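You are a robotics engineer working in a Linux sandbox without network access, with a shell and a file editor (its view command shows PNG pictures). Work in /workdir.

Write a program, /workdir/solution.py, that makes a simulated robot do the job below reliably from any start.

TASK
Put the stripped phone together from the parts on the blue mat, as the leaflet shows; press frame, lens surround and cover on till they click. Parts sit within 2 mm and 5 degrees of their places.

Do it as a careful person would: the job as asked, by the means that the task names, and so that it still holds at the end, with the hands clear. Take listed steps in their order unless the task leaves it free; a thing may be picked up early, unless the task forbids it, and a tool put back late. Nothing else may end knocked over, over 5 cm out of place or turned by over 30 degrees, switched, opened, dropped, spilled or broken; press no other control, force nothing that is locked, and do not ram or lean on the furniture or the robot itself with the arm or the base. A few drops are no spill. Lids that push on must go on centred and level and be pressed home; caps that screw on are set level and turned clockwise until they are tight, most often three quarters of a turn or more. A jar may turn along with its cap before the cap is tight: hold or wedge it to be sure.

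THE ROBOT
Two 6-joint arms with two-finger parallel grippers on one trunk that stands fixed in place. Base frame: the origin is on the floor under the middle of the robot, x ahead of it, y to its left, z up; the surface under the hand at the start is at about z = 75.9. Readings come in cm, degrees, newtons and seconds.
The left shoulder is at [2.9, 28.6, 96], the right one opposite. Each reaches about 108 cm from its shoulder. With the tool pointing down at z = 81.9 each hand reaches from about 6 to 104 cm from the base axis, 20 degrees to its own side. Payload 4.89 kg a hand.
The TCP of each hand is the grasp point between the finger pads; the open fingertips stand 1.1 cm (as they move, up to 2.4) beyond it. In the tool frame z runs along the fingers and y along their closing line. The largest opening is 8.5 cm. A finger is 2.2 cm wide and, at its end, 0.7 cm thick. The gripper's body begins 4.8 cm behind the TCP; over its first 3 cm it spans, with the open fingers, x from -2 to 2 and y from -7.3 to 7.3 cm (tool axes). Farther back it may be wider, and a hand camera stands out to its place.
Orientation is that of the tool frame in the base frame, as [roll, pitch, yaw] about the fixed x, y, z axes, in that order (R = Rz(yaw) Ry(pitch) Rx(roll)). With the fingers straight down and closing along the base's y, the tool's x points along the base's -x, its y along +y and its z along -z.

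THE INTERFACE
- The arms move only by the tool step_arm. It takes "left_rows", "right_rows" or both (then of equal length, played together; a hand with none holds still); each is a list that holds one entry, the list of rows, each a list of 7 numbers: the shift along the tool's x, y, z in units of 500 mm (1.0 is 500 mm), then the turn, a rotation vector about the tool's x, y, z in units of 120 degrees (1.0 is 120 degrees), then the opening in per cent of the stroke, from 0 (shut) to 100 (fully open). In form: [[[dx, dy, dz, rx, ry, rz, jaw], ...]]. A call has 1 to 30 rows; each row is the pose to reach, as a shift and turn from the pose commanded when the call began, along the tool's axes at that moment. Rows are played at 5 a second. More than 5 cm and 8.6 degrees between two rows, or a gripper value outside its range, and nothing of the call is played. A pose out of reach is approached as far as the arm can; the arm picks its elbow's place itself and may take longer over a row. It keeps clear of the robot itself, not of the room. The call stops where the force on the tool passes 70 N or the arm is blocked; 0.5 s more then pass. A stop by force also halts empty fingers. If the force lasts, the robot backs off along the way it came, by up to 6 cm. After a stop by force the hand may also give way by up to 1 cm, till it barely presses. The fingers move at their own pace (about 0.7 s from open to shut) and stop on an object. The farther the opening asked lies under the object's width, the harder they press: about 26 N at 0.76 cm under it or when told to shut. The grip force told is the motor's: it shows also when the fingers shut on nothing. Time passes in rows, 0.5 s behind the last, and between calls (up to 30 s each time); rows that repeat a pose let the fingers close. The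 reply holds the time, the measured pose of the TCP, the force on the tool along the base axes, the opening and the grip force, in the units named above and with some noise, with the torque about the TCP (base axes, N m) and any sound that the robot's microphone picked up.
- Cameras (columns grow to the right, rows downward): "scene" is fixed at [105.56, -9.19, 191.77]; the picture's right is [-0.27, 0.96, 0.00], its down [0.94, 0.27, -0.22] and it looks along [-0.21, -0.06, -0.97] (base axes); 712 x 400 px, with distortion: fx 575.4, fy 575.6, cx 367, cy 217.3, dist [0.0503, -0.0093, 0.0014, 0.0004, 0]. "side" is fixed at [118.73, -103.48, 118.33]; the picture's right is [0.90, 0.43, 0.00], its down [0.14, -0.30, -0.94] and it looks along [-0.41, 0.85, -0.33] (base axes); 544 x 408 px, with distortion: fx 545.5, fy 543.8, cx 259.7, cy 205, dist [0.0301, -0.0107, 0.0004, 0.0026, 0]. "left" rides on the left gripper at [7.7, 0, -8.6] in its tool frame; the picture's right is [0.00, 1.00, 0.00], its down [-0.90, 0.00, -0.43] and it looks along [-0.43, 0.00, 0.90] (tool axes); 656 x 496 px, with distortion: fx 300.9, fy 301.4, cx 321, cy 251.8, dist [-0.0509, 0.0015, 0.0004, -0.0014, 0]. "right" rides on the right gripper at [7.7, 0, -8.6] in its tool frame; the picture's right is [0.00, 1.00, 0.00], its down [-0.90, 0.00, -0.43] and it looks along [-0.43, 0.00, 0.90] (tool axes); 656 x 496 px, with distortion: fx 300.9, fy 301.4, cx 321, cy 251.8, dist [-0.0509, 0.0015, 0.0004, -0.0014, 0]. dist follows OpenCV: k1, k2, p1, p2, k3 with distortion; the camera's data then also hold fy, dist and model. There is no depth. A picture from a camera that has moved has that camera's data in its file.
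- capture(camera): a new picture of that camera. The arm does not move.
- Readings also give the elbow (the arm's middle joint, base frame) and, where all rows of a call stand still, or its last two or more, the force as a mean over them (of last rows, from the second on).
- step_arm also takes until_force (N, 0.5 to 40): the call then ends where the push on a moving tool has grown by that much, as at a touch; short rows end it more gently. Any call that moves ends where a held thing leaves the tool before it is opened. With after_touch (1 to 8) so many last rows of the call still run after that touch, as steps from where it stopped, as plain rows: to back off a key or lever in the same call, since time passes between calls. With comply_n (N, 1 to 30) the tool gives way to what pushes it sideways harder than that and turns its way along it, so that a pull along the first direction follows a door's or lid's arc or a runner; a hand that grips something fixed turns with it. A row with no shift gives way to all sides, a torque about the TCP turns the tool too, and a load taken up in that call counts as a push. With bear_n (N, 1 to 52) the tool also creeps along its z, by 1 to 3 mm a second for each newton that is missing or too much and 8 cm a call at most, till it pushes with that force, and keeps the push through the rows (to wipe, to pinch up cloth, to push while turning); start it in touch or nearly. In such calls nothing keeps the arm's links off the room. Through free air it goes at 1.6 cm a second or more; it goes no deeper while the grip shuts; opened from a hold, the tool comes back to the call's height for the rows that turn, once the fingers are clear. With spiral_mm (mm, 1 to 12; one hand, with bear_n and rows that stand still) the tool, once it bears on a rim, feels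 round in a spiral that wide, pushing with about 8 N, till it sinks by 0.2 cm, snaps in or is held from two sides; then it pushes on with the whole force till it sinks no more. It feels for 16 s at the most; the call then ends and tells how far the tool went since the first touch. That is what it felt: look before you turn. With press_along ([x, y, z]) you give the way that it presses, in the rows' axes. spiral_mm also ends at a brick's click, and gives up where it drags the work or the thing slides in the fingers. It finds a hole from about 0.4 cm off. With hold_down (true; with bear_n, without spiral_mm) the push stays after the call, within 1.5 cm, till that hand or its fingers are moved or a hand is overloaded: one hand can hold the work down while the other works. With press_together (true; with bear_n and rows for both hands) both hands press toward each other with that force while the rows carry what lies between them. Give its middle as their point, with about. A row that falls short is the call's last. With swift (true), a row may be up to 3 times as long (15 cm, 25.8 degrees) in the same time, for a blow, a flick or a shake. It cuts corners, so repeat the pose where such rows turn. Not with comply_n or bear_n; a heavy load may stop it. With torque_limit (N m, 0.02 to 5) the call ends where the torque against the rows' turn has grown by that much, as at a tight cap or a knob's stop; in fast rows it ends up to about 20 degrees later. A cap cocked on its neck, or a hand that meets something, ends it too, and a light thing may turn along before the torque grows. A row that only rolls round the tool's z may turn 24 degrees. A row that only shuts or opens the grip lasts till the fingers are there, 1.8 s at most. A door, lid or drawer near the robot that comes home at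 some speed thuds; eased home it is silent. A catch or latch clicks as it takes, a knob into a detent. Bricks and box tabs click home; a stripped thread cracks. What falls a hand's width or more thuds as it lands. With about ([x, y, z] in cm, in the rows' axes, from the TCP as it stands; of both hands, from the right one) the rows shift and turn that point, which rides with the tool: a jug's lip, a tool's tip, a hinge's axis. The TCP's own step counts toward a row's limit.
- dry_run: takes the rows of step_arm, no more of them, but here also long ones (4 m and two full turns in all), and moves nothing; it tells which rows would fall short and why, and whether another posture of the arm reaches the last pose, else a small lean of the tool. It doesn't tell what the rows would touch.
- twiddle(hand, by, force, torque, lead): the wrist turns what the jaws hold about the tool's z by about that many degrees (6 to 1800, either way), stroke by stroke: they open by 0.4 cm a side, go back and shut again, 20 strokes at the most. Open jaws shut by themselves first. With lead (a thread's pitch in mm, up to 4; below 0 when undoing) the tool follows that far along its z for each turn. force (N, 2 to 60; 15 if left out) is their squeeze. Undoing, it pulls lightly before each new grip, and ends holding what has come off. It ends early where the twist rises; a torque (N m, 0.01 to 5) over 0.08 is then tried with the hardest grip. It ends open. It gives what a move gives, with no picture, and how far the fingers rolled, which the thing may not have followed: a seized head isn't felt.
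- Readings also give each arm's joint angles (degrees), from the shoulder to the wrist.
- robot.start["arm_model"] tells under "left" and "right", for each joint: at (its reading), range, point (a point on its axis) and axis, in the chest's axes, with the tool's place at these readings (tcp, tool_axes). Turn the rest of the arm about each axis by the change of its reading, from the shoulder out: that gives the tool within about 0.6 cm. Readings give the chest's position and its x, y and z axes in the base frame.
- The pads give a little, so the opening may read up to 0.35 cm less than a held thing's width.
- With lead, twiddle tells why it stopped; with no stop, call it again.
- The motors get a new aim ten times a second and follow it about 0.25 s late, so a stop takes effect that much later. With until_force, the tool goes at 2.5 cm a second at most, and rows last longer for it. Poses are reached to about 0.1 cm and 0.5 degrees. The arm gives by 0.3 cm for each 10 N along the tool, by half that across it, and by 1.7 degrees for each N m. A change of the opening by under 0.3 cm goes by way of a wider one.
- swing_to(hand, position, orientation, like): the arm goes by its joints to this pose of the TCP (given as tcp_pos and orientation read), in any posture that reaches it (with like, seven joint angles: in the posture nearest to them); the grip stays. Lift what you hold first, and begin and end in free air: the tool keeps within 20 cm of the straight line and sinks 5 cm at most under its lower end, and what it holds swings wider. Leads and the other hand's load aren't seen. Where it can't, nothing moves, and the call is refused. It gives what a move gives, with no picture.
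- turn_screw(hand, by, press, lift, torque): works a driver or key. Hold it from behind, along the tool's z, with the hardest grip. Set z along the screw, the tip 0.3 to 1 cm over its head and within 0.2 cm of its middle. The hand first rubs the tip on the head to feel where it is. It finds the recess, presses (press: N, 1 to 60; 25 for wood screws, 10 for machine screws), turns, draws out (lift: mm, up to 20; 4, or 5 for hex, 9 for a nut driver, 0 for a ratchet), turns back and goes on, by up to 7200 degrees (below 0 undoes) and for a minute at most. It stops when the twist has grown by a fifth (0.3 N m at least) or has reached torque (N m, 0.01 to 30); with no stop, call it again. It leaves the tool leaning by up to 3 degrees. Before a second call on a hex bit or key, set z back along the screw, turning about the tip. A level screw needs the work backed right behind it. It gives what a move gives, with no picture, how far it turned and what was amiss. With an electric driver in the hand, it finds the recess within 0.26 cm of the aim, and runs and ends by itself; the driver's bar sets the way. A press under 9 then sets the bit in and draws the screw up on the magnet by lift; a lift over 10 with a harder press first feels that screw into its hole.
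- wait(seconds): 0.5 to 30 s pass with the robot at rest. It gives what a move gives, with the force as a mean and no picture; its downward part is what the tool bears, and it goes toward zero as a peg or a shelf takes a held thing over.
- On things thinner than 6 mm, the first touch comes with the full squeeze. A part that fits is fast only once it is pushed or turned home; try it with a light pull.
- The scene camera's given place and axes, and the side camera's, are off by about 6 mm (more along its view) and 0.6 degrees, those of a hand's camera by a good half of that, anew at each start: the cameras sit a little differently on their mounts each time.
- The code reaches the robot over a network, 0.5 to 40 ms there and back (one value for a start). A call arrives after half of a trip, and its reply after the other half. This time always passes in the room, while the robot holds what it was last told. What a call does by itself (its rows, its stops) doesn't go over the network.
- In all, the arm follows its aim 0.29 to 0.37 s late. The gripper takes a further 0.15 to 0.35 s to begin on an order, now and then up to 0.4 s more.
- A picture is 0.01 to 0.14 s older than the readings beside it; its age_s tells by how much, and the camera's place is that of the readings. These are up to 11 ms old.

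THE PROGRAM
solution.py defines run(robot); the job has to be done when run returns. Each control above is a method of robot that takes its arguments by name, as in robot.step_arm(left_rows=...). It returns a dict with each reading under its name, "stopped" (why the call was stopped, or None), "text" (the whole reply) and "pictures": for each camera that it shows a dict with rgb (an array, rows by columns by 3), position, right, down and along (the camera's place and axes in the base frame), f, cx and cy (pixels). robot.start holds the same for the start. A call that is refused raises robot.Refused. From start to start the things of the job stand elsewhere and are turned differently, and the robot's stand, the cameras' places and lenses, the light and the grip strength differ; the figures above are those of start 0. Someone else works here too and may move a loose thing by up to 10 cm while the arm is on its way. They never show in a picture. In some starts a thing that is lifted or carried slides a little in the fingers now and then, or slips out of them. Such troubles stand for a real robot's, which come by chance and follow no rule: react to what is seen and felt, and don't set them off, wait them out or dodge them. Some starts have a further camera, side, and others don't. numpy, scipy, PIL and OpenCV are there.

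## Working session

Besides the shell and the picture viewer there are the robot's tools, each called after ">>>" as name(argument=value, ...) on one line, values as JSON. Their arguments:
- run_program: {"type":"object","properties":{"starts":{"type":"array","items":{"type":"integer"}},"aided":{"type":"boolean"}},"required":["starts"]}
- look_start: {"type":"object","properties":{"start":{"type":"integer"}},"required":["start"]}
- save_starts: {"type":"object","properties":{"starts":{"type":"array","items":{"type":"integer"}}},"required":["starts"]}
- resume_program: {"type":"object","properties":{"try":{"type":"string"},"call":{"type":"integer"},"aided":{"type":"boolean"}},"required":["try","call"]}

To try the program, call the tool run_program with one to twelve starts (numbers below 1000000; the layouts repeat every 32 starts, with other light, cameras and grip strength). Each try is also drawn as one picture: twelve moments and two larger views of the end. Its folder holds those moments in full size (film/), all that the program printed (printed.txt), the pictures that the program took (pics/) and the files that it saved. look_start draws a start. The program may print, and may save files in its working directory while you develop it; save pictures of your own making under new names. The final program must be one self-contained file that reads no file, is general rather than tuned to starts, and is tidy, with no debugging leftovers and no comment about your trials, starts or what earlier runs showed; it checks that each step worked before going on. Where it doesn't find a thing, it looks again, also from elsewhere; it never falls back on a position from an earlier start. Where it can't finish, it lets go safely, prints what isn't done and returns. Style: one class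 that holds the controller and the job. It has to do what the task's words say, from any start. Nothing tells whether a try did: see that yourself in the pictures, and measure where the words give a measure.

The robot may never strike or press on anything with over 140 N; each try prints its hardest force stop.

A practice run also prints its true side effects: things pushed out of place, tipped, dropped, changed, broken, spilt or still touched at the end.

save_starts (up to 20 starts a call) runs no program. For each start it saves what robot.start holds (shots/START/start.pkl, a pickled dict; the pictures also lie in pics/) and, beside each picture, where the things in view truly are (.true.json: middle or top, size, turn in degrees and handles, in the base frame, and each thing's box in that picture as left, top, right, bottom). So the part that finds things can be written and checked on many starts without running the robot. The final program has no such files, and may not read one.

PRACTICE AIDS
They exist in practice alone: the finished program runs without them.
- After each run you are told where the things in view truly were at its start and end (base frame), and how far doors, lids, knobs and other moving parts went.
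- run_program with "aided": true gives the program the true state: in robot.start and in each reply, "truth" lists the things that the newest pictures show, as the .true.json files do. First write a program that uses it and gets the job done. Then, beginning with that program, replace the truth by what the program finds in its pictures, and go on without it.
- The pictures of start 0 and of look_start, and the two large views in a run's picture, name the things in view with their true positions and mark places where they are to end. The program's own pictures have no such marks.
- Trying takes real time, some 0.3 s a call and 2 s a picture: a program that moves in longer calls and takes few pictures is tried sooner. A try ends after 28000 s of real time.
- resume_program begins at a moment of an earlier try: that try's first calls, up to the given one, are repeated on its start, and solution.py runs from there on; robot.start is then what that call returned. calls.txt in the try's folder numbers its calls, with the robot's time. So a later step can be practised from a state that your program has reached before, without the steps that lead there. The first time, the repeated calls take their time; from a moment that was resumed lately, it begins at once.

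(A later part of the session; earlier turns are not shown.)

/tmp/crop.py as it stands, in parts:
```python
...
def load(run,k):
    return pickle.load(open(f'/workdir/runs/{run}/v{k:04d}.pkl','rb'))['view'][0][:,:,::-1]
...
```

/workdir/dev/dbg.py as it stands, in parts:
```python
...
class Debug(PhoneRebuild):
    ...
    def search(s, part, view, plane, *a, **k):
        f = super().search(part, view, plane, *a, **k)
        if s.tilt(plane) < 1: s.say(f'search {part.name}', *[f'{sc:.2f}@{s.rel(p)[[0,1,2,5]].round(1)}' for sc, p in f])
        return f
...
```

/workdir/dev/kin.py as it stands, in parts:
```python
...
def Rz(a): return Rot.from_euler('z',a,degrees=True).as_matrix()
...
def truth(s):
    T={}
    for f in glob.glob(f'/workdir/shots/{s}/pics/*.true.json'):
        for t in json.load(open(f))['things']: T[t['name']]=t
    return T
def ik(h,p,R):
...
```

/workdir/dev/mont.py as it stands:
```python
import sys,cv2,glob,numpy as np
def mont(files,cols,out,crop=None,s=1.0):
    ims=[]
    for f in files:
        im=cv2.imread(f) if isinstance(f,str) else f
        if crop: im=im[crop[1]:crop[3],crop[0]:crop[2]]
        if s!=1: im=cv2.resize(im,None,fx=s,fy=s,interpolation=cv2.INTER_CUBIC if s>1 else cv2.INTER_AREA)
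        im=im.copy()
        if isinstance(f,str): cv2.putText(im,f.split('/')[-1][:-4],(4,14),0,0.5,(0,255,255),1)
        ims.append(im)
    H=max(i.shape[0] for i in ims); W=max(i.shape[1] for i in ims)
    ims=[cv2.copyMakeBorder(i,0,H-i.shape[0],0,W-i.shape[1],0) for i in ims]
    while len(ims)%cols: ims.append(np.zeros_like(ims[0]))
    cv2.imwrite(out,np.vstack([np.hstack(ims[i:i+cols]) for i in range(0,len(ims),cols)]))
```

```bash
cd /workdir/runs; grep -n -B3 -A3 "leaflet" 018_start19/log.txt | cut -c1-200 | head -40; awk '/INSTALL large/{f=1} /INSTALL socket/{f=0} f' 018_start19/log.txt | grep -v -E "search|likeness|fit .* n=3" | cut -c1-190 | head -60
```

```text
297-[243]  search vibration motor 0.47@[ -4.5 -26.3  -0.8   0. ]
298-[243]  search vibration motor 0.48@[ -4.8 -26.1  -0.2   0. ]
299-[243]  search vibration motor 0.48@[ -5.  -26.    0.4   0. ]
300:[245]     TRUTH phone rebuild leaflet ([65.9, -35.9, 89.2], -103.0, 0, [75.9, 102.4])
301-[247]  fit vibration motor v247 n=3 share=0.99 [ -4.566 -26.291  -0.648  -0.473  14.936   0.257] moved [ 0.11  -0.221 -0.714 -0.446 26.936  0.307]
302-[247]  fit vibration motor v247 n=3 share=0.99 [ -4.57  -26.292  -0.642  -0.514  15.371   0.149] moved [ 0.47  -0.292 -1.042 -0.514 15.371  0.149]
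303-[247]  fit vibration motor v247 n=3 share=0.62 [ -4.443 -26.296  -0.57   -6.128 -25.372  -1.198] moved [ 0.041 -0.226 -0.627 -6.192 -1.396  0.101]
[96] === INSTALL large camera t 167.2
[99]    TRUTH small camera ([77.7, 21.0, 78.4], -90.0, 0, [78.1, 78.6])
[99] fit logic board v99 n=1 share=0.84 [ 5.753  0.024 -0.     0.     0.    -0.447] moved [ 0.025  0.022 -0.     0.    -0.    -0.354]
[105] locate large camera -> [  8.451 -20.797  -0.664   3.734  13.811  -0.385] [81.247 -1.796 77.472]
[105]  grasp (array([-0.261, -0.   ,  2.323, -5.424, -5.424, 89.881]), 1.44, 0.0)
[109]  feel(2.5) False x3 tips=-0.686 at [  8.768 -20.954] [-0.15, -0.06, 0.08] catches 0
[110]  settle x1 err [ 0.047 -0.004 -0.029] [ 0.033 -0.042 -0.048] F=-0.3
[111]  grip 0.76 -> 0.83 g=4.3 F=[-2.16, 0.19, 3.68] tips=-0.489
[112]  grip 1.43 -> 1.43 g=0.1 F=[-0.11, 0.1, 0.47] tips=-0.394
[113] PICK large camera -> False
[116]    TRUTH large camera ([81.0, -1.8, 77.5], -90.0, 0, [77.3, 77.7])
[116] fit logic board v116 n=1 share=0.83 [ 5.75  -0.005 -0.     0.     0.    -0.409] moved [-0.002 -0.029 -0.     0.    -0.     0.038]
[122] locate large camera -> [  8.185 -20.823  -0.681   0.723  14.037  -0.402] [80.981 -1.822 77.455]
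[122]  grasp (array([ -0.135,   0.3  ,   2.377,   2.757,  -2.757, -89.969]), 1.43, 0.05)
[127]  feel(2.5) False x3 tips=-0.539 at [  8.572 -20.656] [0.07, -0.01, -0.2] catches 0
[129]  settle x2 err [ 0.05  -0.042 -0.016] [ 0.071  0.113 -0.121] F=0.2
[130]  grip 0.76 -> 0.73 g=2.0 F=[-1.4, 0.32, 2.6] tips=-0.651
[131]  grip 1.33 -> 1.31 g=0.2 F=[-0.4, -0.09, 1.09] tips=-0.739
[132] PICK large camera -> False
[135]    TRUTH large camera ([80.4, -1.9, 77.2], -89.0, 55, [76.5, 77.9])
[135] fit logic board v135 n=1 share=0.83 [ 5.762  0.007 -0.     0.    -0.    -0.299] moved [ 0.012  0.012  0.     0.    -0.     0.11 ]
[141] locate large camera -> [  7.8   -20.843  -1.103   3.648 -51.531   1.577] [80.597 -1.843 77.032]
[141]  grasp (array([ 0.6  , -0.   ,  2.425,  0.   ,  0.   , -0.   ]), 1.41, 0.0)
[144]  feel(2.5) True x1 tips=-1.304 at [  6.315 -21.048] [0.74, -0.25, 1.73] catches 0
[145]  grip 1.06 -> 1.06 g=3.7 F=[-3.41, 0.25, 4.05] tips=-1.180
[146]  grip 1.66 -> 1.67 g=0.0 F=[0.09, -0.11, 0.16] tips=-1.138
[147] PICK large camera -> False
[150]    TRUTH large camera ([80.3, -1.8, 77.2], -100.0, 54, [76.5, 77.9])
[150] fit logic board v150 n=1 share=0.86 [ 5.764  0.02  -0.     0.    -0.    -0.343] moved [ 0.002  0.014 -0.     0.    -0.    -0.044]
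[156] locate large camera -> [  7.533 -20.814  -1.115  -5.737 -15.384 -13.595] [80.329 -1.814 77.02 ]
[156]  grasp (array([ 0.3  , -0.   ,  2.425,  0.   , -0.   , -0.   ]), 1.41, 0.0)
[160]  feel(2.5) False x3 tips=-1.017 at [  7.205 -20.659] [-0.04, -0.11, -0.04] catches 0
[164]  settle x4 err [-0.021 -0.022 -0.005] [-0.114  0.018  0.145] F=-0.1
[165]  grip 0.76 -> 1.38 g=34.5 F=[0.12, 0.85, 1.04] tips=-1.136
[167]     TRUTH large camera ([80.4, -2.0, 78.2], -102.0, 54, [77.5, 78.9])
[167]  fit large camera v167 n=1 share=0.43 [  7.559 -20.957  -0.122  -5.558 -15.45  -13.729] moved [-0.047  0.005 -0.     0.001 -0.004 -0.026]
[167]  hold [-0.283 -0.    -2.422  0.    -0.    -0.   ]
[167] PICK large camera -> True
[169]     TRUTH large camera ([79.5, 20.9, 79.5], -89.0, 38, [78.8, 80.1])
[169]  fit large camera v169 n=1 share=0.52 [ 6.654  1.906  1.175 -0.103  0.053 -0.534] moved [-0.052  0.016 -0.001  0.     0.007 -0.05 ]
[169]  hold [-0.283 -0.    -2.422  0.    -0.    -0.   ]
[173]  settle x4 err [-0.045 -0.021  0.016] [0.1   0.1   0.144] F=-0.1
[177]  settle x4 err [-0.025  0.029  0.194] [0.1   0.1   0.144] F=3.9
[178]  grip 1.98 -> 2.0 g=0.0 F=[0.08, 0.08, 0.16] tips=0.444
[179] PUT_IN  -> True
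[183]  feel(2.5) True x2 tips=0.683 at [6.764 1.892] [0.42, 0.77, 3.23] catches 0
[184] PRESS large camera -> (np.float64(0.2834727522867837), np.False_)
[189]  feel(3.5) True x3 tips=0.423 at [6.664 1.952] [0.84, 0.71, 4.22] catches 0
[191] SLIDE large camera -> None
[196]  feel(2.5) True x3 tips=0.423 at [6.644 1.832] [-0.15, 0.42, 1.68] catches 0
[197] PRESS large camera -> (np.float64(0.023472752286778586), True)
```

```bash
cd /workdir/runs; awk '/INSTALL small/{f=1} f' 018_start10/log.txt | grep -v -E "likeness|fit logic" | cut -c1-170 | awk '!/search/ || ++c<12' | head -100
```

```text
[84] === INSTALL small camera t 162.0
[87]    TRUTH logic board ([88.5, 9.0, 78.3], -90.0, 0, [78.1, 78.5])
[90]  search small camera 0.17@[ 12.7 -28.7  -1.6   0. ] 0.14@[ 12.7 -26.9  -1.6   0. ] 0.14@[ 12.7 -29.4  -1.6 -18. ]
[90]  search small camera 0.15@[ 12.5 -28.7  -0.8   0. ] 0.13@[ 12.5 -23.8  -0.8   0. ] 0.12@[ 12.5 -26.7  -0.8   0. ]
[90]  search small camera 0.13@[ 12.3 -28.9  -0.2 -18. ] 0.13@[ 12.1 -25.2  -0.2   0. ] 0.12@[ 12.1 -23.   -0.2   0. ]
[90]  search small camera 0.13@[ 12.  -30.2   0.4   0. ] 0.13@[ 11.9 -25.1   0.4   0. ] 0.13@[ 11.9 -22.9   0.4   0. ]
[90] locate small camera -> None None
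[97]  search inner frame 0.68@[ 0.  12.8 -0.8 -0. ] 0.33@[ 1.7 24.3 -0.8 -0. ] 0.26@[ -3.9  12.8  -0.8 180. ]
[97]  search inner frame 0.77@[-0.  12.9 -0.8 -0. ] 0.34@[ 0.   0.  -0.8 -0. ] 0.29@[  -3.9   12.9   -0.8 -180. ]
[97]  search inner frame 0.26@[  -8.1  -25.4   -0.8 -180. ] 0.24@[ -3.6 -25.4  -0.8  -0. ] 0.23@[  7.3 -20.9  -0.8  92. ]
[97]  search cover 0.73@[ 2.  24.3 -0.8 -0. ] 0.42@[ 0.3 12.5 -0.8 -0. ] 0.35@[  7.8  17.   -0.8 -92. ]
[97]  search cover 0.48@[ 0.  13.2 -0.8 -0. ] 0.40@[-4.2 13.2 -0.8 -0. ] 0.33@[ 0.3  0.6 -0.8 -4. ]
[97]  search cover 0.35@[  -3.6  -26.    -0.8 -180. ] 0.34@[ 0.3 -1.9 -0.8 -0. ] 0.31@[-4.2 -2.2 -0.8 -0. ]
[97]  search battery 0.25@[-0.5 12.1 -0.8 -0. ] 0.21@[ 6.8 25.1 -0.8 90. ] 0.20@[ 8.1 13.6 -0.8  5. ]
[97] SURVEY  -> None
[100] locate small camera -> None None
[107]  fit small camera v107 n=3 share=0.40 [ 8.992 -1.384 -0.7   -0.131 22.993 -0.065] moved [-0.02   0.038  0.12  -0.096 22.993 -0.236]
[107]  fit small camera v107 n=3 share=0.65 [ 8.57  -1.404 -0.091  0.536 24.795 -0.724] moved [-0.022  0.02   0.109  0.573 24.794 -0.895]
[107]  fit small camera v107 n=3 share=0.66 [ 4.48   1.917  0.586 -1.122 22.949  0.242] moved [-0.042  0.063  0.186 -1.087 22.951  0.07 ]
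[107]  fit small camera v107 n=3 share=0.75 [  4.827   2.014  -0.102   0.926 -21.194  -0.048] moved [  0.025   0.018   0.098   0.894 -21.196  -0.219]
[107]  fit small camera v107 n=3 share=0.52 [ 7.976 -1.405  0.773 -0.21  27.695 -0.236] moved [-0.196  0.02   0.373 -0.168 27.695 -0.406]
[107]  fit small camera v107 n=3 share=0.55 [ 7.433  2.375 -1.256  0.718 -0.307 -6.96 ] moved [-0.111  0.075  0.364  0.739 -0.25   1.866]
[107]  fit small camera v107 n=3 share=0.52 [ 7.021  2.077 -0.801 -0.676 -1.167  0.424] moved [-0.02   0.075  0.019 -0.678 -1.166  0.25 ]
[107]  fit small camera v107 n=3 share=0.66 [ 5.418  2.3   -1.321  0.616 12.781  0.719] moved [-0.082 -0.117  0.299  0.635 12.78   0.546]
[107] locate small camera -> [ 8.57  -1.404 -0.091  0.536 24.795 -0.724] [91.365  7.644 78.046]
[107]  grasp (array([ -0.525,  -0.   ,   2.35 , -46.587,   0.   , 173.867]), 1.19, 0.26)
[113]  feel(2.5) True x4 tips=0.211 at [ 9.047 -1.346] [-0.36, 0.8, 3.08] catches 0
[114]  grip 0.84 -> 0.77 g=0.1 F=[-0.4, 0.84, 3.43] tips=0.227
[115]  grip 1.37 -> 1.35 g=0.1 F=[-0.44, -0.93, 3.34] tips=0.190
[116] PICK small camera -> False
[126]  fit small camera v126 n=3 share=0.59 [ 9.462  1.368 -1.626  0.931 16.274  0.248] moved [ 0.056 -0.017 -0.006  0.827 16.28   0.978]
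[126]  fit small camera v126 n=3 share=0.55 [ 8.792 -1.415 -0.367 -2.703 17.684 -2.67 ] moved [-0.199  0.061  0.453 -2.817 17.666 -1.941]
[126]  fit small camera v126 n=3 share=0.56 [ 8.683  1.402 -0.21   0.97  20.536  0.244] moved [-0.273  0.007  0.61   0.838 20.543  0.971]
[126]  fit small camera v126 n=3 share=0.56 [ 8.775 -1.412 -0.343 -2.986 18.164 -2.778] moved [ 0.135 -0.076 -0.143 -3.103 18.143 -2.049]
[126]  fit small camera v126 n=3 share=0.55 [ 8.805 -1.417 -0.387 -2.372 17.27  -2.625] moved [-0.645  0.229  1.233 -2.482 17.254 -1.896]
[126]  fit small camera v126 n=3 share=0.57 [ 8.643  1.4   -0.148  1.208 21.302  0.494] moved [ 0.037  0.004  0.052  1.072 21.31   1.22 ]
[126]  fit small camera v126 n=3 share=0.67 [ 8.554 -1.336 -0.004 -4.884 23.013 -4.408] moved [ 0.263 -0.143 -0.404 -5.031 22.979 -3.683]
[126]  fit small camera v126 n=3 share=0.58 [ 8.596  1.398 -0.074  1.412 22.09   0.681] moved [ 0.27  -0.068 -0.474  1.27  22.099  1.407]
[126] locate small camera -> [ 8.554 -1.336 -0.004 -4.884 23.013 -4.408] [91.349  7.712 78.133]
[126]  grasp (array([  -0.517,   -0.091,    2.35 ,   44.076,    3.856, -164.495]), 1.38, 0.23)
[131]  feel(2.5) True x3 tips=0.244 at [ 8.982 -1.19 ] [1.3, -0.19, 1.95] catches 0
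[132]  grip 0.84 -> 0.86 g=1.2 F=[-0.55, 1.97, 3.03] tips=0.232
[133]  grip 1.46 -> 1.5 g=0.0 F=[0.02, -0.2, 0.43] tips=0.238
[134] PICK small camera -> False
[145]  fit small camera v145 n=3 share=0.69 [ 8.736  1.368 -0.323 -2.68  21.746 -1.32 ] moved [-0.669 -0.009  1.297 -3.526 21.627  3.096]
[145]  fit small camera v145 n=3 share=0.68 [ 8.657  1.373 -0.179 -1.388 22.53  -1.335] moved [ 0.031 -0.021  0.021 -2.266 22.461  3.078]
[145]  fit small camera v145 n=3 share=0.68 [ 8.686  1.371 -0.23  -1.95  22.196 -1.336] moved [-0.29  -0.021  0.59  -2.815 22.105  3.078]
[145]  fit small camera v145 n=3 share=0.71 [ 8.736 -1.417 -0.293 -4.218 21.711 -2.219] moved [-0.693  0.253  1.327 -5.061 21.53   2.196]
[145]  fit small camera v145 n=3 share=0.70 [ 8.718 -1.414 -0.267 -4.265 21.775 -1.538] moved [-0.236  0.113  0.553 -3.403 21.936 -6.01 ]
[145]  fit small camera v145 n=3 share=0.72 [ 8.697 -1.407 -0.232 -4.822 22.161 -2.523] moved [ 0.358 -0.2   -0.632 -5.683 21.955  1.89 ]
[145]  fit small camera v145 n=3 share=0.71 [ 8.709 -1.411 -0.251 -4.603 22.065 -2.419] moved [ 0.02  -0.062 -0.051 -5.46  21.869  1.994]
[145]  fit small camera v145 n=3 share=0.67 [ 8.644  1.373 -0.155 -1.16  22.55  -1.318] moved [ 0.298 -0.022 -0.555 -2.038 22.49   3.095]
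[145] locate small camera -> [ 8.697 -1.407 -0.232 -4.822 22.161 -2.523] [91.492  7.641 77.905]
[145]  grasp (array([  -0.517,   -0.091,    2.35 ,   44.076,    3.856, -164.495]), 1.38, 0.45)
[151]  feel(2.5) True x4 tips=0.247 at [ 9.082 -1.26 ] [0.39, 1.68, 2.67] catches 0
[152]  grip 0.84 -> 0.98 g=1.7 F=[-1.86, 3.21, 4.7] tips=0.241
[153]  grip 1.58 -> 1.6 g=0.1 F=[0.09, 0.28, 0.31] tips=0.240
[154] PICK small camera -> False
[163]  fit small camera v163 n=3 share=0.44 [ 9.463 -1.732 -1.549 -2.346 10.916  2.012] moved [ 0.01  -0.01   0.071 -2.589 10.863  4.56 ]
[163]  fit small camera v163 n=3 share=0.65 [ 8.732  1.361 -0.307  0.136 16.846  5.233] moved [-0.229 -0.033  0.513 -0.24  16.852  7.77 ]
[163]  fit small camera v163 n=3 share=0.61 [ 8.615  1.273 -0.071  0.813 19.614  0.753] moved [ 0.008 -0.126  0.129  0.375 19.63   3.284]
[163]  fit small camera v163 n=3 share=0.49 [ 8.769 -1.418 -0.374  0.303 17.793 -2.407] moved [-0.208  0.133  0.446 -0.093 17.794  0.129]
[163]  fit small camera v163 n=3 share=0.43 [ 9.445  1.318 -1.592 -1.116 12.151  0.547] moved [-0.004 -0.044  0.028 -1.387 12.124  3.093]
[163]  fit small camera v163 n=3 share=0.53 [ 8.611 -1.384 -0.097  2.553 19.081 -0.283] moved [-0.087  0.019  0.103  2.127 19.134  2.249]
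[163]  fit small camera v163 n=3 share=0.63 [ 8.512  1.367  0.094 -4.282 20.841 -0.107] moved [ 0.181 -0.037 -0.306 -4.746 20.742  2.42 ]
[163]  fit small camera v163 n=3 share=0.63 [ 8.435 -1.259  0.237  1.112 21.169 -0.626] moved [ 0.081 -0.003 -0.163  0.64  21.19   1.901]
[163] locate small camera -> [ 8.615  1.273 -0.071  0.813 19.614  0.753] [91.402 10.321 78.066]
[163]  grasp (array([ -0.414,   0.   ,   2.362, -38.959,   0.   , 175.733]), 1.19, 0.25)
[169]  feel(2.5) True x4 tips=0.230 at [9.021 1.274] [-0.45, 0.56, 3.36] catches 0
[170]  grip 0.84 -> 0.86 g=1.5 F=[-0.5, -2.23, 3.61] tips=0.224
[171]  grip 1.46 -> 1.46 g=0.0 F=[-0.1, 0.04, 0.25] tips=0.230
[172] PICK small camera -> False
  [176] TEXT None left hand out of reach, approached as far as the arm can: row 4 (row 4: joint 3 at its end (1 is at the shoulder); short by 0.5 cm and 0.0 degrees)
[181]  fit small camera v181 n=3 share=0.73 [ 4.572  1.961  0.352  0.42  22.496  1.358] moved [ 0.027  0.112 -0.048  0.569 22.492  0.607]
[181]  fit small camera v181 n=3 share=0.64 [ 4.704  2.051 -0.003  3.316 -3.295  2.451] moved [-0.05   0.06   0.197  3.294 -3.317  1.69 ]
[181]  fit small camera v181 n=3 share=0.55 [ 8.431  1.367 -0.079 -1.539 -8.969 -0.749] moved [-0.393 -0.113  0.741 -1.598 -8.959 -1.509]
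[181]  fit small camera v181 n=3 share=0.68 [10.043 -1.266 -3.074 -0.143 13.147  1.032] moved [ 0.764  0.032 -1.454 -0.055 13.148  0.275]
[181]  fit small camera v181 n=3 share=0.40 [ 9.268  1.749 -1.716  2.032  5.701  1.731] moved [ 0.029  0.048 -0.096  2.069  5.688  0.97 ]
[181]  fit small camera v181 n=3 share=0.71 [ 8.206 -1.405  0.325  2.606  5.463  2.042] moved [-0.654 -0.013  1.145  2.642  5.446  1.282]
[181]  fit small camera v181 n=3 share=0.62 [ 8.21   1.359  0.405  0.077 25.641  1.481] moved [ 0.017  0.161  0.005  0.247 25.64   0.733]
[181]  fit small camera v181 n=3 share=0.68 [ 8.724  1.39  -0.314  0.818 11.688  0.661] moved [ 0.181  0.046 -0.114  0.896 11.683 -0.097]
[181] locate small camera -> [ 8.724  1.39  -0.314  0.818 11.688  0.661] [91.512 10.439 77.822]
[181]  grasp (array([ -0.344,   0.   ,   2.355, -31.257,   0.   , 177.265]), 1.19, 0.52)
[185]  feel(2.5) True x3 tips=0.237 at [8.818 1.226] [-0.17, 0.12, 2.04] catches 0
[186]  grip 0.84 -> 0.79 g=1.0 F=[-0.33, -1.42, 2.71] tips=0.245
[187]  grip 1.39 -> 1.37 g=0.1 F=[-2.08, 0.27, 3.22] tips=0.209
[188] PICK small camera -> False
  [192] TEXT None left hand out of reach, approached as far as the arm can: row 4 (row 4: joint 3 at its end (1 is at the shoulder); short by 0.6 cm and 0.0 degrees)
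[197]  fit small camera v197 n=3 share=0.75 [ 4.603  1.95   0.297 -0.776 22.341  0.62 ] moved [ 0.016  0.117 -0.103 -0.647 22.345 -0.035]
[197]  fit small camera v197 n=3 share=0.67 [ 4.745  2.017 -0.099 -1.896 -6.717 -0.086] moved [ 0.018  0.043  0.101 -1.935 -6.706 -0.749]
[197]  fit small camera v197 n=3 share=0.78 [10.021 -1.359 -2.981  0.009 15.294  1.151] moved [ 0.705  0.035 -1.361  0.097 15.293  0.492]
[197]  fit small camera v197 n=3 share=0.60 [ 8.838  1.378 -0.416 -1.737  9.336 -1.209] moved [-0.026 -0.084  0.404 -1.683  9.346 -1.871]
[197]  fit small camera v197 n=3 share=0.50 [ 9.614  1.853 -2.265  2.951 11.46   3.399] moved [ 0.335  0.173 -0.645  3.017 11.442  2.738]
[197]  fit small camera v197 n=3 share=0.60 [ 8.637  1.387 -0.18  -0.492 10.421 -0.046] moved [ 0.123  0.068  0.02  -0.431 10.424 -0.707]
[197]  fit small camera v197 n=3 share=0.69 [ 8.351 -1.437  0.061  0.856  0.896  0.419] moved [-0.546 -0.023  0.881  0.862  0.891 -0.244]
[197]  fit small camera v197 n=3 share=0.59 [ 8.218  1.308  0.43  -3.84  24.404 -4.184] moved [-0.017  0.134  0.03  -3.699 24.428 -4.837]
[197] locate small camera -> [10.021 -1.359 -2.981  0.009 15.294  1.151] [92.816  7.692 75.156]
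[197]  grasp (array([ -0.145,   0.   ,   2.682, -38.959,   0.   , 175.733]), 1.19, 1.32)
[203]  feel(2.5) True x5 tips=-1.497 at [10.591 -1.372] [2.61, -0.43, 2.72] catches 0
[204]  grip 0.84 -> 0.77 g=1.2 F=[0.05, -0.11, 3.52] tips=-1.493
```

```bash
cd /workdir/runs; awk '/INSTALL small/{f=1} f' 018_start25/log.txt | grep -v -E "likeness|fit logic|search|n=3" | cut -c1-170 | head -44; grep -c . 018_start25/steps.txt
```

```text
[92] === INSTALL small camera t 175.8
[95]    TRUTH logic board ([88.6, 4.0, 78.3], -90.0, 0, [78.1, 78.5])
[101] locate small camera -> [  8.573 -25.738  -0.82   -0.      0.      0.263] [ 91.342 -21.804  77.306]
[101]  grasp (array([ -0.593,   1.027,   1.991, -56.817,  32.803, 109.144]), 1.63, 0.0)
[105]  feel(2.5) False x3 tips=-1.038 at [  7.946 -24.625] [-0.02, 0.0, -0.12] catches 0
[106]  settle x1 err [-0.048  0.089 -0.023] [-0.016 -0.1    0.011] F=-0.6
[107]  grip 0.54 -> 1.51 g=21.9 F=[-0.22, 0.19, 0.12] tips=-1.276
[109]     TRUTH small camera ([91.4, -21.9, 78.7], -88.0, 1, [78.5, 78.9])
[109]  fit small camera v109 n=1 share=0.82 [  8.629 -25.886   0.278   0.157  -0.006   0.275] moved [ 0.033 -0.052  0.001 -0.002  0.005  0.042]
[109]  hold [   0.834   -0.003   -2.235   56.801  -32.815 -109.104]
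[109] PICK small camera -> True
[109] PUT_IN  -> False
[109]  FREE_SPOT  -> [ 2.    -7.    -1.62  -0.     0.     0.286]
[113]  feel(2.5) True x3 tips=-1.747 at [ 1.359 -5.864] [-0.34, 0.12, 2.48] catches 0
[114]  grip 2.11 -> 2.03 g=0.1 F=[-1.8, -1.41, 2.85] tips=-1.787
[115] SET_DOWN  -> None
[118]    TRUTH small camera ([84.8, -3.0, 76.7], -83.0, 0, [76.5, 76.9])
[124] locate small camera -> [ 2.07  -6.991 -1.62  -0.     0.     6.963] [84.887 -3.04  76.506]
[124]  grasp (array([ 0.   , -0.   ,  2.425,  0.   ,  0.   ,  0.   ]), 1.19, 0.0)
[128]  feel(2.5) False x3 tips=-1.401 at [ 2.047 -7.046] [0.04, 0.04, 0.23] catches 0
[130]  settle x2 err [ 0.027  0.015 -0.   ] [-0.1    0.    -0.081] F=0.3
[131]  grip 0.54 -> 1.19 g=23.5 F=[0.05, -0.09, 0.2] tips=-1.600
[133]     TRUTH small camera ([84.7, -3.0, 77.8], -83.0, 1, [77.5, 78.0])
[133]  fit small camera v133 n=1 share=1.00 [ 1.978 -6.995 -0.618  0.142 -0.153  7.073] moved [ 0.006 -0.014  0.001  0.001 -0.081 -0.   ]
[133]  hold [-0.023 -0.014 -2.423  0.001 -0.081 -0.   ]
[133] PICK small camera -> True
[135]     TRUTH small camera ([87.6, 6.0, 79.6], -90.0, 1, [79.3, 79.8])
[135]  fit small camera v135 n=1 share=0.76 [ 4.88   1.971  1.171 -0.021 -0.186  0.259] moved [ 0.008 -0.005  0.001  0.001 -0.03  -0.027]
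[135]  hold [-0.014 -0.02  -2.422  0.002 -0.111 -0.027]
[136]  settle x1 err [-0.049 -0.046  0.062] [ 0.098 -0.111  0.109] F=0.2
[139]  settle x3 err [-0.019 -0.006  0.108] [-0.002 -0.211  0.109] F=2.0
[140]  grip 1.79 -> 1.86 g=0.1 F=[-0.17, -0.12, 2.57] tips=0.326
[141] PUT_IN  -> True
[146]  feel(2.5) True x3 tips=0.459 at [4.934 1.995] [0.14, 0.36, 1.63] catches 0
[147] PRESS small camera -> (np.float64(0.08872296905475707), np.False_)
[152]  feel(3.5) True x3 tips=0.429 at [4.874 2.035] [-0.17, 0.19, 3.2] catches 0
[154] SLIDE small camera -> None
[159]  feel(2.5) True x3 tips=0.459 at [4.854 1.995] [0.04, -0.12, 1.9] catches 0
[160] PRESS small camera -> (np.float64(0.08872296905475707), np.False_)
[163]    TRUTH logic board ([88.5, 4.0, 78.3], -90.0, 0, [78.1, 78.5])
[163]    TRUTH small camera ([87.6, 6.1, 78.4], -90.0, 0, [78.1, 78.6])
[169] locate small camera -> [ 8.629 -1.362 -0.193  0.218 10.438  0.09 ] [91.46   2.572 77.933]
[169]  grasp (array([ -0.344,   0.   ,   2.355, -31.257,   0.   , 177.265]), 1.19, 0.4)
[173]  feel(2.5) True x3 tips=0.267 at [ 8.688 -1.446] [0.24, -0.08, 2.54] catches 0
239
```

```bash
cd /workdir/runs; grep -E "search (small|large|vibr|socket|loud|lens)" 018_start10/log.txt | head -18 | cut -c1-170; ls 018_start10/pics | head -20; cd /workdir; python3 - <<'EOF'
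import pickle,cv2,sys,glob
sys.path.insert(0,'dev')
from mont import mont
fs=sorted(glob.glob('runs/018_start10/v*.pkl'))
print([f[-8:-4] for f in fs][:24])
ims=[]
for k in (90,97):
    d=pickle.load(open(f'runs/018_start10/v{k:04d}.pkl','rb')); ims.append(d['view'][0][:,:,::-1]); print(d['view'][1], d['view'][4][:3,3], d['state']['poses'].get('small camera'))
mont(ims,2,'/tmp/m.png')
EOF
```

```text
[28]  search socket board 0.34@[-6.5  2.1 -0.8 90. ] 0.29@[   4.9   15.    -0.8 -180. ] 0.24@[ 7.2 15.  -0.8 -0. ]
[28]  search socket board 0.28@[-6.4  2.5 -0.8 90. ] 0.26@[-3.4  2.2 -0.8 90. ] 0.25@[   4.9   14.9   -0.8 -180. ]
[28]  search socket board 0.61@[  2.5 -20.8  -0.8  -0. ] 0.21@[  2.1  -2.   -0.8 -90. ] 0.21@[ -4.  -21.   -0.8 -90. ]
[28]  search lens surround 0.34@[  6.   15.   -0.8 180. ] 0.21@[ 7.4 26.1 -0.8 -0. ] 0.17@[  5.   11.8  -0.8 -90. ]
[28]  search lens surround 0.42@[  7.7 -10.9  -0.8  -0. ] 0.30@[   9.2  -10.9   -0.8 -180. ] 0.26@[ 5.9 14.9 -0.8 -0. ]
[28]  search lens surround 0.70@[ -4.6 -20.8  -0.8  -0. ] 0.41@[  7.6 -11.1  -0.8  -0. ] 0.24@[ -0.1 -11.6  -0.8  90. ]
[28]  search loudspeaker 0.27@[-6.2  2.  -0.8 -0. ] 0.17@[ -8.3   2.6  -0.8 175. ] 0.16@[ 5.4 14.8 -0.8 -0. ]
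[28]  search loudspeaker 0.28@[  6.9 -13.   -0.8  -0. ] 0.26@[  7.6 -15.   -0.8  -5. ] 0.25@[ 2.3 -1.8 -0.8 90. ]
[28]  search loudspeaker 0.68@[  2.5 -26.3  -0.8  -0. ] 0.28@[  6.8 -13.2  -0.8  -5. ] 0.27@[  7.5 -15.1  -0.8   5. ]
[28]  search large camera 0.40@[ 5.4 11.2 -0.8 -0. ] 0.40@[ 5.4 12.4 -0.8 -0. ] 0.34@[ 6.5  3.9 -0.8 -0. ]
[28]  search large camera 0.41@[ 5.4 11.4 -0.8 -0. ] 0.41@[ 5.4 12.6 -0.8 -0. ] 0.39@[-8.7  1.3 -0.8 -0. ]
[28]  search large camera 0.66@[  8.5 -20.8  -0.8  -0. ] 0.45@[  8.3 -25.7  -0.8  -0. ] 0.41@[-6.1 -2.3 -0.8 -0. ]
[28]  search vibration motor 0.35@[-8.7  2.5 -0.8 -0. ] 0.30@[ 8.9  2.4 -0.8 -0. ] 0.29@[-7.3 10.8 -0.8 -0. ]
[28]  search vibration motor 0.49@[ 2.2  1.5 -0.8 -0. ] 0.48@[-3.7  1.5 -0.8 -0. ] 0.43@[ 2.2 -1.5 -0.8 -0. ]
[28]  search vibration motor 0.39@[  2.7 -26.3  -0.8  -0. ] 0.38@[ -4.6 -26.3  -0.8  -0. ] 0.35@[-7.3 -2.4 -0.8 -0. ]
[28]  search small camera 0.71@[ 6.5  3.8 -0.8 -0. ] 0.69@[-6.2  3.8 -0.8 -0. ] 0.38@[ 5.6 12.4 -0.8 -0. ]
[28]  search small camera 0.60@[ 9.   1.4 -0.8 -0. ] 0.59@[ 9.  -1.4 -0.8 -0. ] 0.59@[ 6.4 -4.2 -0.8 -0. ]
[28]  search small camera 0.68@[-6.2 -3.7 -0.8 -0. ] 0.67@[  8.4 -25.7  -0.8  -0. ] 0.59@[ 6.4 -3.8 -0.8 -0. ]
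000_left.json
000_left.png
000_right.json
000_right.png
000_scene.json
000_scene.png
000_side.json
000_side.png
002_scene.json
002_scene.png
003_left.json
003_left.png
006_left.json
006_left.png
008_left.json
008_left.png
010_left.json
010_left.png
013_left.json
013_left.png
['0003', '0005', '0007', '0009', '0011', '0013', '0015', '0017', '0024', '0026', '0028', '0030', '0032', '0034', '0036', '0045', '0055', '0057', '0059', '0061', '0070', '0072', '0087', '0090']
0.8795518279075623 [ 89.31318329 -12.75789365  86.52396044] [[ 9.99996354e-01 -2.70054449e-03 -4.41812653e-07  9.12605564e+01]
 [ 2.70054449e-03  9.99996354e-01 -9.88033041e-08 -1.66724272e+01]
 [ 4.42077865e-07  9.76098091e-08  1.00000000e+00  7.73166221e+01]
 [ 0.00000000e+00  0.00000000e+00  0.00000000e+00  1.00000000e+00]]
0.887005627155304 [82.45850613 -7.97629905 92.44145521] [[ 9.99996354e-01 -2.70054449e-03 -4.41812653e-07  9.12605564e+01]
 [ 2.70054449e-03  9.99996354e-01 -9.88033041e-08 -1.66724272e+01]
 [ 4.42077865e-07  9.76098091e-08  1.00000000e+00  7.73166221e+01]
 [ 0.00000000e+00  0.00000000e+00  0.00000000e+00  1.00000000e+00]]
```

View /tmp/m.png

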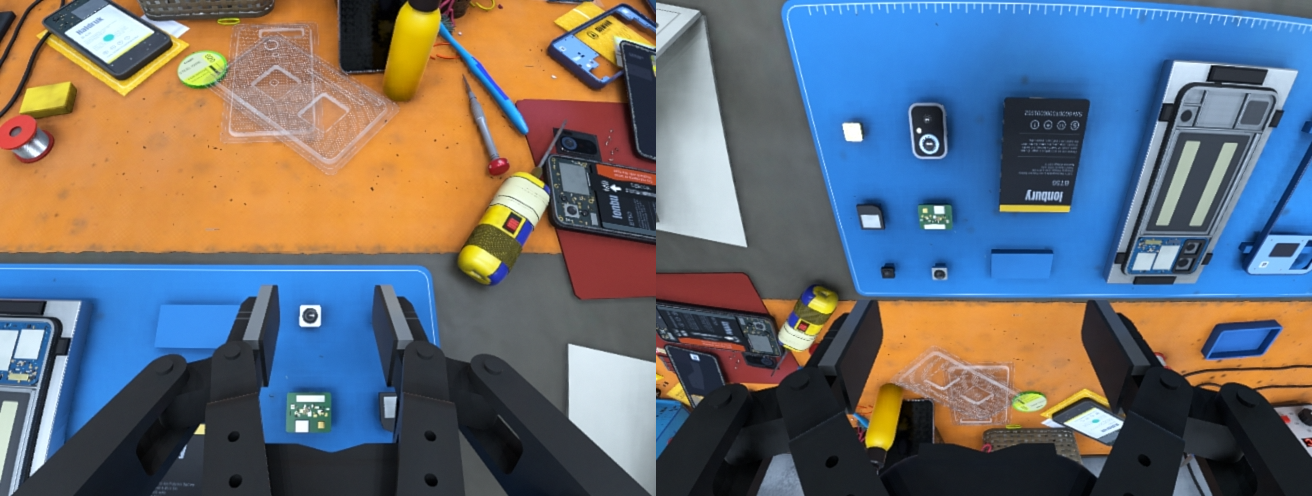

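```bash
cd /workdir/runs; for s in 12 13 1 5; do echo "## $s"; awk '/INSTALL lens/{f=1} /INSTALL cover/{g=1} f&&!(g&&++n>5)' 018_start$s/log.txt | grep -E "hold|settle|grip|feel|TEXT|TRUTH lens|fit inner" | cut -c1-150 | head -22; done
```

```text
## 12
[359] fit inner frame v359 n=1 share=0.92 [ 0.06  -0.026 -0.1    0.     0.     0.004] moved [ 0.032  0.024  0.    -0.    -0.     0.194]
[369]  feel(2.5) False x3 tips=-0.552 at [ -4.473 -20.66 ] [-0.08, 0.12, -0.05] catches 1
[371]  settle x2 err [-0.04  -0.011  0.009] [ 0.1   -0.1    0.038] F=0.1
[372]  grip 1.95 -> 2.62 g=23.8 F=[-0.07, -0.03, 0.1] tips=-0.750
[374]     TRUTH lens surround ([73.4, 3.2, 78.6], -90.0, 4, [78.3, 78.9])
[374]  hold [ 0.114 -0.029 -2.456 -0.     0.063 -0.032]
[376]     TRUTH lens surround ([83.5, 25.9, 79.9], -90.0, 4, [79.6, 80.2])
[376]  hold [ 0.114 -0.032 -2.456 -0.001  0.109 -0.044]
[378]  settle x2 err [-0.039 -0.028 -0.006] [0.201 0.009 0.077] F=0.1
[379]  settle x1 err [-0.019 -0.028  0.106] [0.101 0.009 0.077] F=2.1
[380]  grip 3.22 -> 3.23 g=0.4 F=[-0.12, 0.0, 1.72] tips=0.558
  [384] TEXT None heard: snap
[385]  feel(8) True x2 tips=0.884 at [5.788 2.017] [-0.91, 1.0, 5.94] catches 2
[389]    TRUTH lens surround ([83.6, 25.9, 78.8], -91.0, 0, [78.6, 79.1])
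[389] fit inner frame v389 n=1 share=0.84 [ 0.037 -0.067 -0.1    0.    -0.     0.005] moved [-0.023 -0.041  0.     0.    -0.     0.001]
## 13
[513] fit inner frame v513 n=1 share=0.81 [ 0.045  0.011 -0.1   -0.    -0.    -0.027] moved [ 0.09  -0.012  0.    -0.    -0.    -0.038]
[523]  feel(2.5) False x3 tips=-0.517 at [ -4.532 -20.845] [-0.22, -0.12, 0.05] catches 1
[526]  settle x3 err [-0.007  0.023  0.019] [-0.    -0.2   -0.089] F=0.1
[527]  grip 1.95 -> 2.62 g=24.7 F=[0.11, 0.08, 0.08] tips=-0.740
[529]     TRUTH lens surround ([73.3, 3.2, 78.6], -90.0, 4, [78.3, 78.9])
[529]  hold [ 0.042 -0.004 -2.464  0.003 -0.104 -0.03 ]
[531]     TRUTH lens surround ([83.5, 25.9, 79.9], -90.0, 4, [79.6, 80.3])
[531]  hold [ 0.038 -0.006 -2.462  0.006 -0.187 -0.053]
[533]  settle x2 err [ 0.034 -0.051  0.042] [-0.006  0.113 -0.068] F=-0.2
[540]  settle x7 err [-0.026  0.019  0.138] [-0.006  0.013 -0.068] F=2.2
[541]  grip 3.22 -> 3.21 g=0.0 F=[-0.07, 0.3, 1.93] tips=0.591
  [546] TEXT None heard: snap
[546]  feel(8) True x2 tips=0.929 at [5.795 1.933] [-0.98, 0.14, 5.51] catches 2
[552]  feel(3.5) True x3 tips=0.939 at [5.755 1.983] [-0.73, 0.02, 3.12] catches 2
[558]  feel(8) True x2 tips=0.909 at [5.835 2.013] [-1.35, 0.11, 5.51] catches 2
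## 1
[411] fit inner frame v411 n=1 share=0.93 [ 0.078 -0.026 -0.1    0.    -0.    -0.057] moved [ 0.013 -0.015  0.    -0.    -0.    -0.177]
[421]  feel(2.5) False x3 tips=-0.552 at [ -4.367 -20.852] [0.04, 0.05, -0.13] catches 1
[422]  settle x1 err [ 0.073 -0.049  0.016] [-0.2   -0.1    0.037] F=-0.1
[423]  grip 1.95 -> 2.6 g=16.9 F=[-0.01, 0.03, 0.0] tips=-0.734
[425]     TRUTH lens surround ([73.3, -1.9, 78.6], -90.0, 5, [78.2, 78.9])
[425]  hold [ 0.019 -0.014 -2.462 -0.001  0.099  0.038]
[427]     TRUTH lens surround ([83.4, 20.9, 79.9], -90.0, 4, [79.5, 80.2])
[427]  hold [-0.116 -0.037 -2.342 -4.475  0.071 -0.365]
[429]  settle x2 err [ 0.046  0.003 -0.005] [ 0.074  0.004 -0.243] F=-0.2
[432]  settle x3 err [-0.014 -0.027  0.084] [ 0.074 -0.096 -0.251] F=0.9
[433]  grip 3.20 -> 3.26 g=0.0 F=[0.31, 0.26, 0.22] tips=0.734
  [438] TEXT None heard: snap
[438]  feel(8) True x2 tips=0.908 at [5.804 1.896] [-1.25, 0.47, 5.6] catches 2
[442]    TRUTH lens surround ([83.6, 21.0, 78.8], -89.0, 0, [78.6, 79.1])
[442] fit inner frame v442 n=1 share=0.74 [ 0.043 -0.058 -0.1    0.    -0.    -0.077] moved [-0.036 -0.033  0.    -0.    -0.    -0.02 ]
## 5
[345] fit inner frame v345 n=1 share=0.92 [ 0.071 -0.004 -0.1    0.    -0.    -0.113] moved [ 0.028  0.001  0.    -0.    -0.    -0.134]
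[356]  feel(2.5) False x3 tips=-0.521 at [ -4.429 -20.556] [-0.05, -0.03, -0.06] catches 1
[360]  settle x4 err [0.042 0.024 0.008] [0.3   0.    0.005] F=-0.0
[361]  grip 1.95 -> 2.59 g=23.1 F=[-0.03, -0.21, -0.2] tips=-0.863
[363]     TRUTH lens surround ([68.2, 3.1, 78.6], -90.0, 2, [78.3, 78.9])
[363]  hold [ 0.069 -0.028 -2.453  0.     0.048  0.019]
[365]     TRUTH lens surround ([78.6, 26.2, 79.9], -90.0, 2, [79.6, 80.2])
[365]  hold [ 0.074 -0.033 -2.454 -0.001  0.139  0.046]
[370]  settle x5 err [-0.023  0.046 -0.028] [-0.099  0.139  0.096] F=-0.0
[376]  settle x6 err [0.017 0.006 0.12 ] [-0.099  0.139  0.096] F=2.6
[377]  grip 3.19 -> 3.2 g=0.0 F=[-0.26, -0.37, 1.89] tips=0.572
  [382] TEXT None heard: snap
[382]  feel(8) True x2 tips=0.891 at [5.887 2.064] [-3.17, 1.06, 6.79] catches 2
```

```bash
cd /workdir; ls runs/018_start12/f0*surround* runs/018_start5/f0*cover* runs/018_start5/f0*frame*; python3 - <<'EOF'
import glob,sys
sys.path.insert(0,'dev')
from mont import mont
fs=sorted(glob.glob('runs/018_start12/f0*surround*'))[:3]+['runs/018_start12/f0389_inner_frame.jpg','runs/018_start12/f0407_cover.jpg','runs/018_start12/f0741_cover.jpg']
mont(fs,3,'/tmp/m.png',s=0.8)
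EOF
```

```text
runs/018_start12/f0365_lens_surround.jpg
runs/018_start12/f0374_lens_surround.jpg
runs/018_start12/f0376_lens_surround.jpg
runs/018_start5/f0285_inner_frame.jpg
runs/018_start5/f0297_inner_frame.jpg
runs/018_start5/f0307_inner_frame.jpg
runs/018_start5/f0320_inner_frame.jpg
runs/018_start5/f0322_inner_frame.jpg
runs/018_start5/f0345_inner_frame.jpg
runs/018_start5/f0386_inner_frame.jpg
runs/018_start5/f0392_cover.jpg
runs/018_start5/f0405_cover.jpg
runs/018_start5/f0407_cover.jpg
```

View /tmp/m.png

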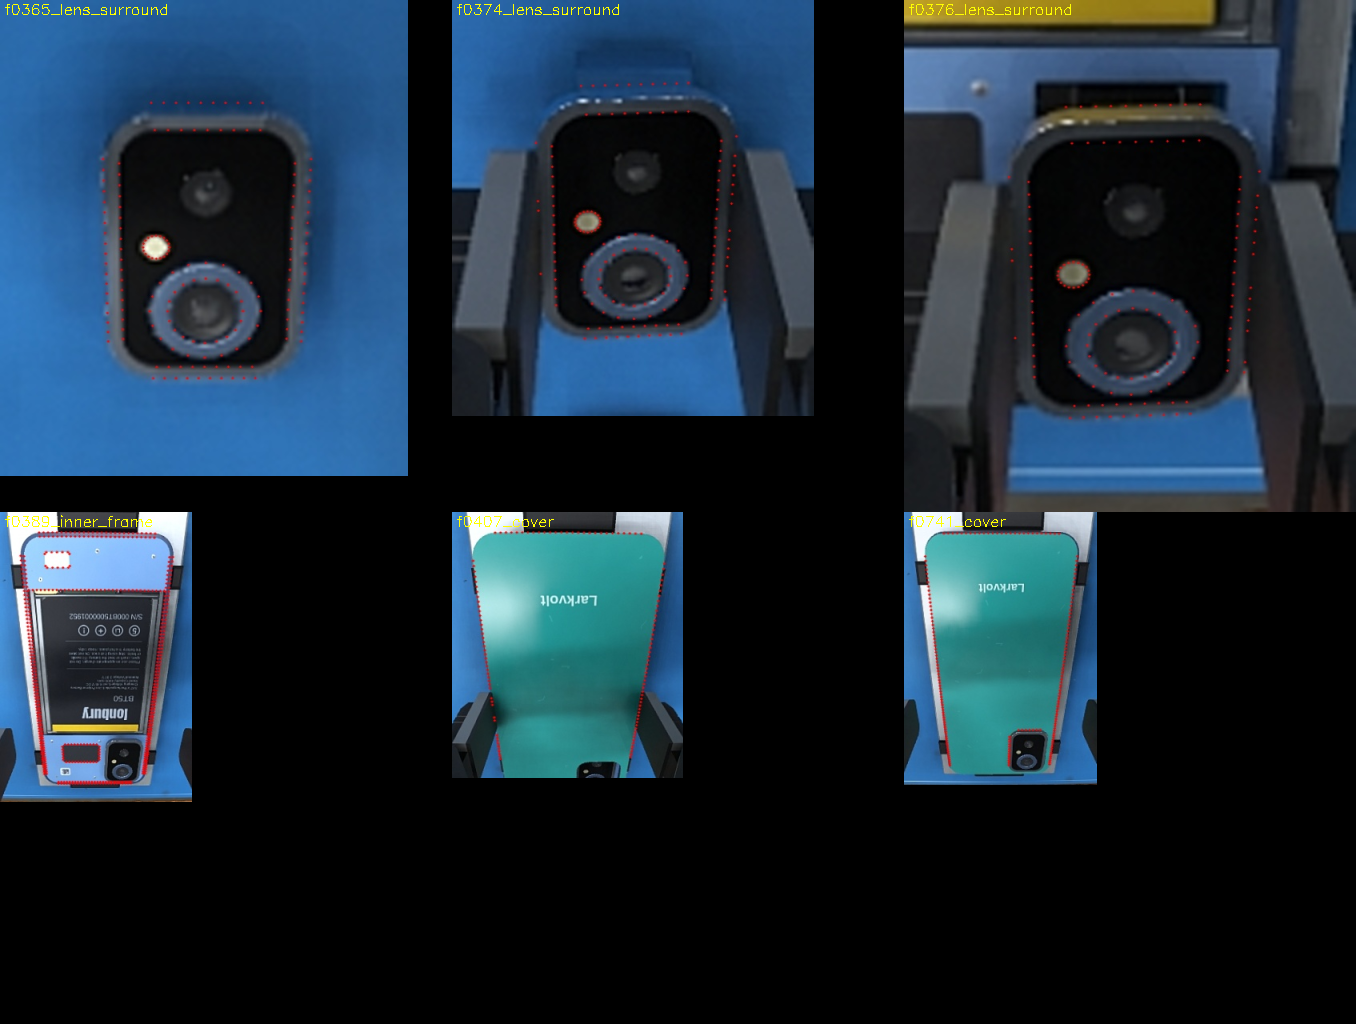

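```bash
cd /workdir; cat > /tmp/clear.py <<'EOF'
import sys,re,json,numpy as np
sys.path.insert(0,'/workdir/dev')
from kin import *
def leafdense(lf):
    R=Rz(lf['yaw']); c=np.array([*lf['centre'][:2],75.9])
    X,T=np.meshgrid(np.linspace(-21,21,43),np.linspace(0,1,30))
    P=np.stack([X,-9.65+13.8*T,26.5*T],-1).reshape(-1,3)
    return P@R.T+c
def clears(caps,P):
    out=[]
    for a,b,r in caps:
        t=np.clip((P-a)@(b-a)/((b-a)@(b-a)),0,1); out.append(np.linalg.norm(P-a-t[:,None]*(b-a),axis=1).min()-r)
    return np.array(out)
if __name__=='__main__':
  for d in sys.argv[1:]:
    s=int(d.split('start')[1])%32; T=truth(s); P=leafdense(T['phone rebuild leaflet']); res=[]
    for l in open(f'/workdir/runs/{d}/steps.txt'):
        n=int(l.split()[0]); p=np.array(json.loads(re.search(r' p=(\[.*?\])',l)[1])); o=json.loads(re.search(r' o=(\[.*?\])',l)[1]); w=float(re.search(r' w=(\S+)',l)[1])
        R=Rot.from_euler('xyz',o,degrees=True).as_matrix(); sl,caps=ik('left',p,R)
        if caps: c=clears(caps,P); res.append((round(c.min(),1),int(c.argmin()),n,w,p.round(1).tolist(),re.search(r' F=(\[.*?\])',l)[1]))
    res.sort(); print(d,*res[:3],sep='\n   ')
EOF
python3 /tmp/clear.py 018_start19 018_start13 018_start12 018_start1 018_start0; python3 - <<'EOF'
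import sys; sys.path.insert(0,'/tmp'); sys.path.insert(0,'/workdir/dev')
from clear import *
for s in range(32):
    T=truth(s); lf=T['phone rebuild leaflet']; c=np.array(T['phone chassis']['centre']); P=leafdense(lf)-[c[0],c[1],0]
    ends=P.reshape(30,43,3); e=ends[:,0] if ends[0,0,1]>ends[0,-1,1] else ends[:,-1]
    print(s,c[:2],'foot',e[0,:2].round(1),'top',e[-1,:2].round(1), end=' | ' if s%2==0 else '\n')
EOF
```

```text
018_start19
   (np.float64(-0.5), 5, 244, 4.22, [65.8, -9.4, 84.5], '[-0.26, 0.24, 0.76]')
   (np.float64(0.4), 5, 246, 4.22, [67.9, -7.0, 83.2], '[-0.07, 0.01, -0.06]')
   (np.float64(1.9), 3, 280, 5.07, [73.6, -9.7, 83.6], '[-0.01, -0.49, -0.08]')
018_start13
   (np.float64(0.1), 5, 318, 4.29, [70.7, -4.5, 85.0], '[0.23, -0.36, 0.11]')
   (np.float64(0.7), 5, 320, 4.29, [72.7, -2.1, 83.8], '[0.37, 0.35, 0.07]')
   (np.float64(2.4), 5, 329, 1.29, [73.9, -2.3, 80.8], '[0.6, 0.5, -0.1]')
018_start12
   (np.float64(0.6), 5, 224, 4.22, [70.8, -4.7, 84.4], '[0.0, -0.38, -0.02]')
   (np.float64(1.2), 5, 226, 4.22, [73.0, -2.2, 83.3], '[0.09, 0.29, -0.19]')
   (np.float64(2.3), 5, 234, 1.23, [74.0, -2.3, 80.7], '[-0.1, 0.3, 0.9]')
018_start1
   (np.float64(-0.0), 5, 246, 4.24, [71.0, -9.7, 84.3], '[0.02, -0.52, -0.06]')
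   (np.float64(2.5), 5, 248, 4.24, [73.0, -7.3, 83.2], '[0.11, 0.13, -0.01]')
   (np.float64(4.2), 5, 250, 2.03, [74.0, -7.2, 80.1], '[-0.03, -0.02, -0.17]')
018_start0
   (np.float64(0.8), 5, 470, 4.23, [70.6, -19.5, 85.0], '[-0.03, -0.02, 0.26]')
   (np.float64(3.3), 5, 472, 4.23, [72.7, -17.0, 83.8], '[0.17, 0.03, 0.21]')
   (np.float64(4.1), 5, 531, 5.09, [77.8, -19.8, 83.6], '[0.1, -0.46, 0.26]')
0 [77.8  9. ] foot [-12.9 -35.1] top [  0.7 -37.8] | 1 [77.8 19. ] foot [-12.1 -34.2] top [  1.2 -37.8]
2 [77.8  4. ] foot [-12.8 -35.8] top [  0.8 -38. ] | 3 [72.8  9. ] foot [-12.8 -33.2] top [  0.7 -36.3]
4 [72.8  9. ] foot [-12.1 -35.9] top [  1.3 -39.2] | 5 [72.8 24. ] foot [-12.8 -35.3] top [  0.8 -37.5]
6 [77.8 19. ] foot [-12.9 -32.4] top [  0.5 -35.7] | 7 [72.8 14. ] foot [-12.  -32.7] top [  1.3 -36.3]
8 [77.8  9. ] foot [-12.  -36.3] top [  1.5 -39.1] | 9 [82.8 19. ] foot [-10.7 -32. ] top [  2.7 -35.3]
10 [82.8  9. ] foot [-12.4 -35.5] top [  1.1 -38.6] | 11 [77.8  9. ] foot [-11.9 -37.2] top [  1.4 -40.8]
12 [77.8 24. ] foot [-10.6 -33.3] top [  2.8 -36.6] | 13 [77.8 24. ] foot [-11.4 -32.4] top [  1.9 -36.2]
14 [82.8 14. ] foot [-11.9 -36.8] top [  1.6 -39.9] | 15 [77.8  9. ] foot [-11.8 -32.9] top [  1.5 -36.7]
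16 [82.8 14. ] foot [-13.2 -37.7] top [  0.4 -40.4] | 17 [82.8 24. ] foot [-12.4 -37.8] top [  1.2 -40.2]
18 [82.8 24. ] foot [-12.4 -33.3] top [  1.2 -36. ] | 19 [72.8 19. ] foot [-11.7 -32.1] top [  1.8 -35.2]Traceback (most recent call last):
  File "<stdin>", line 4, in <module>
KeyError: 'phone rebuild leaflet'
```

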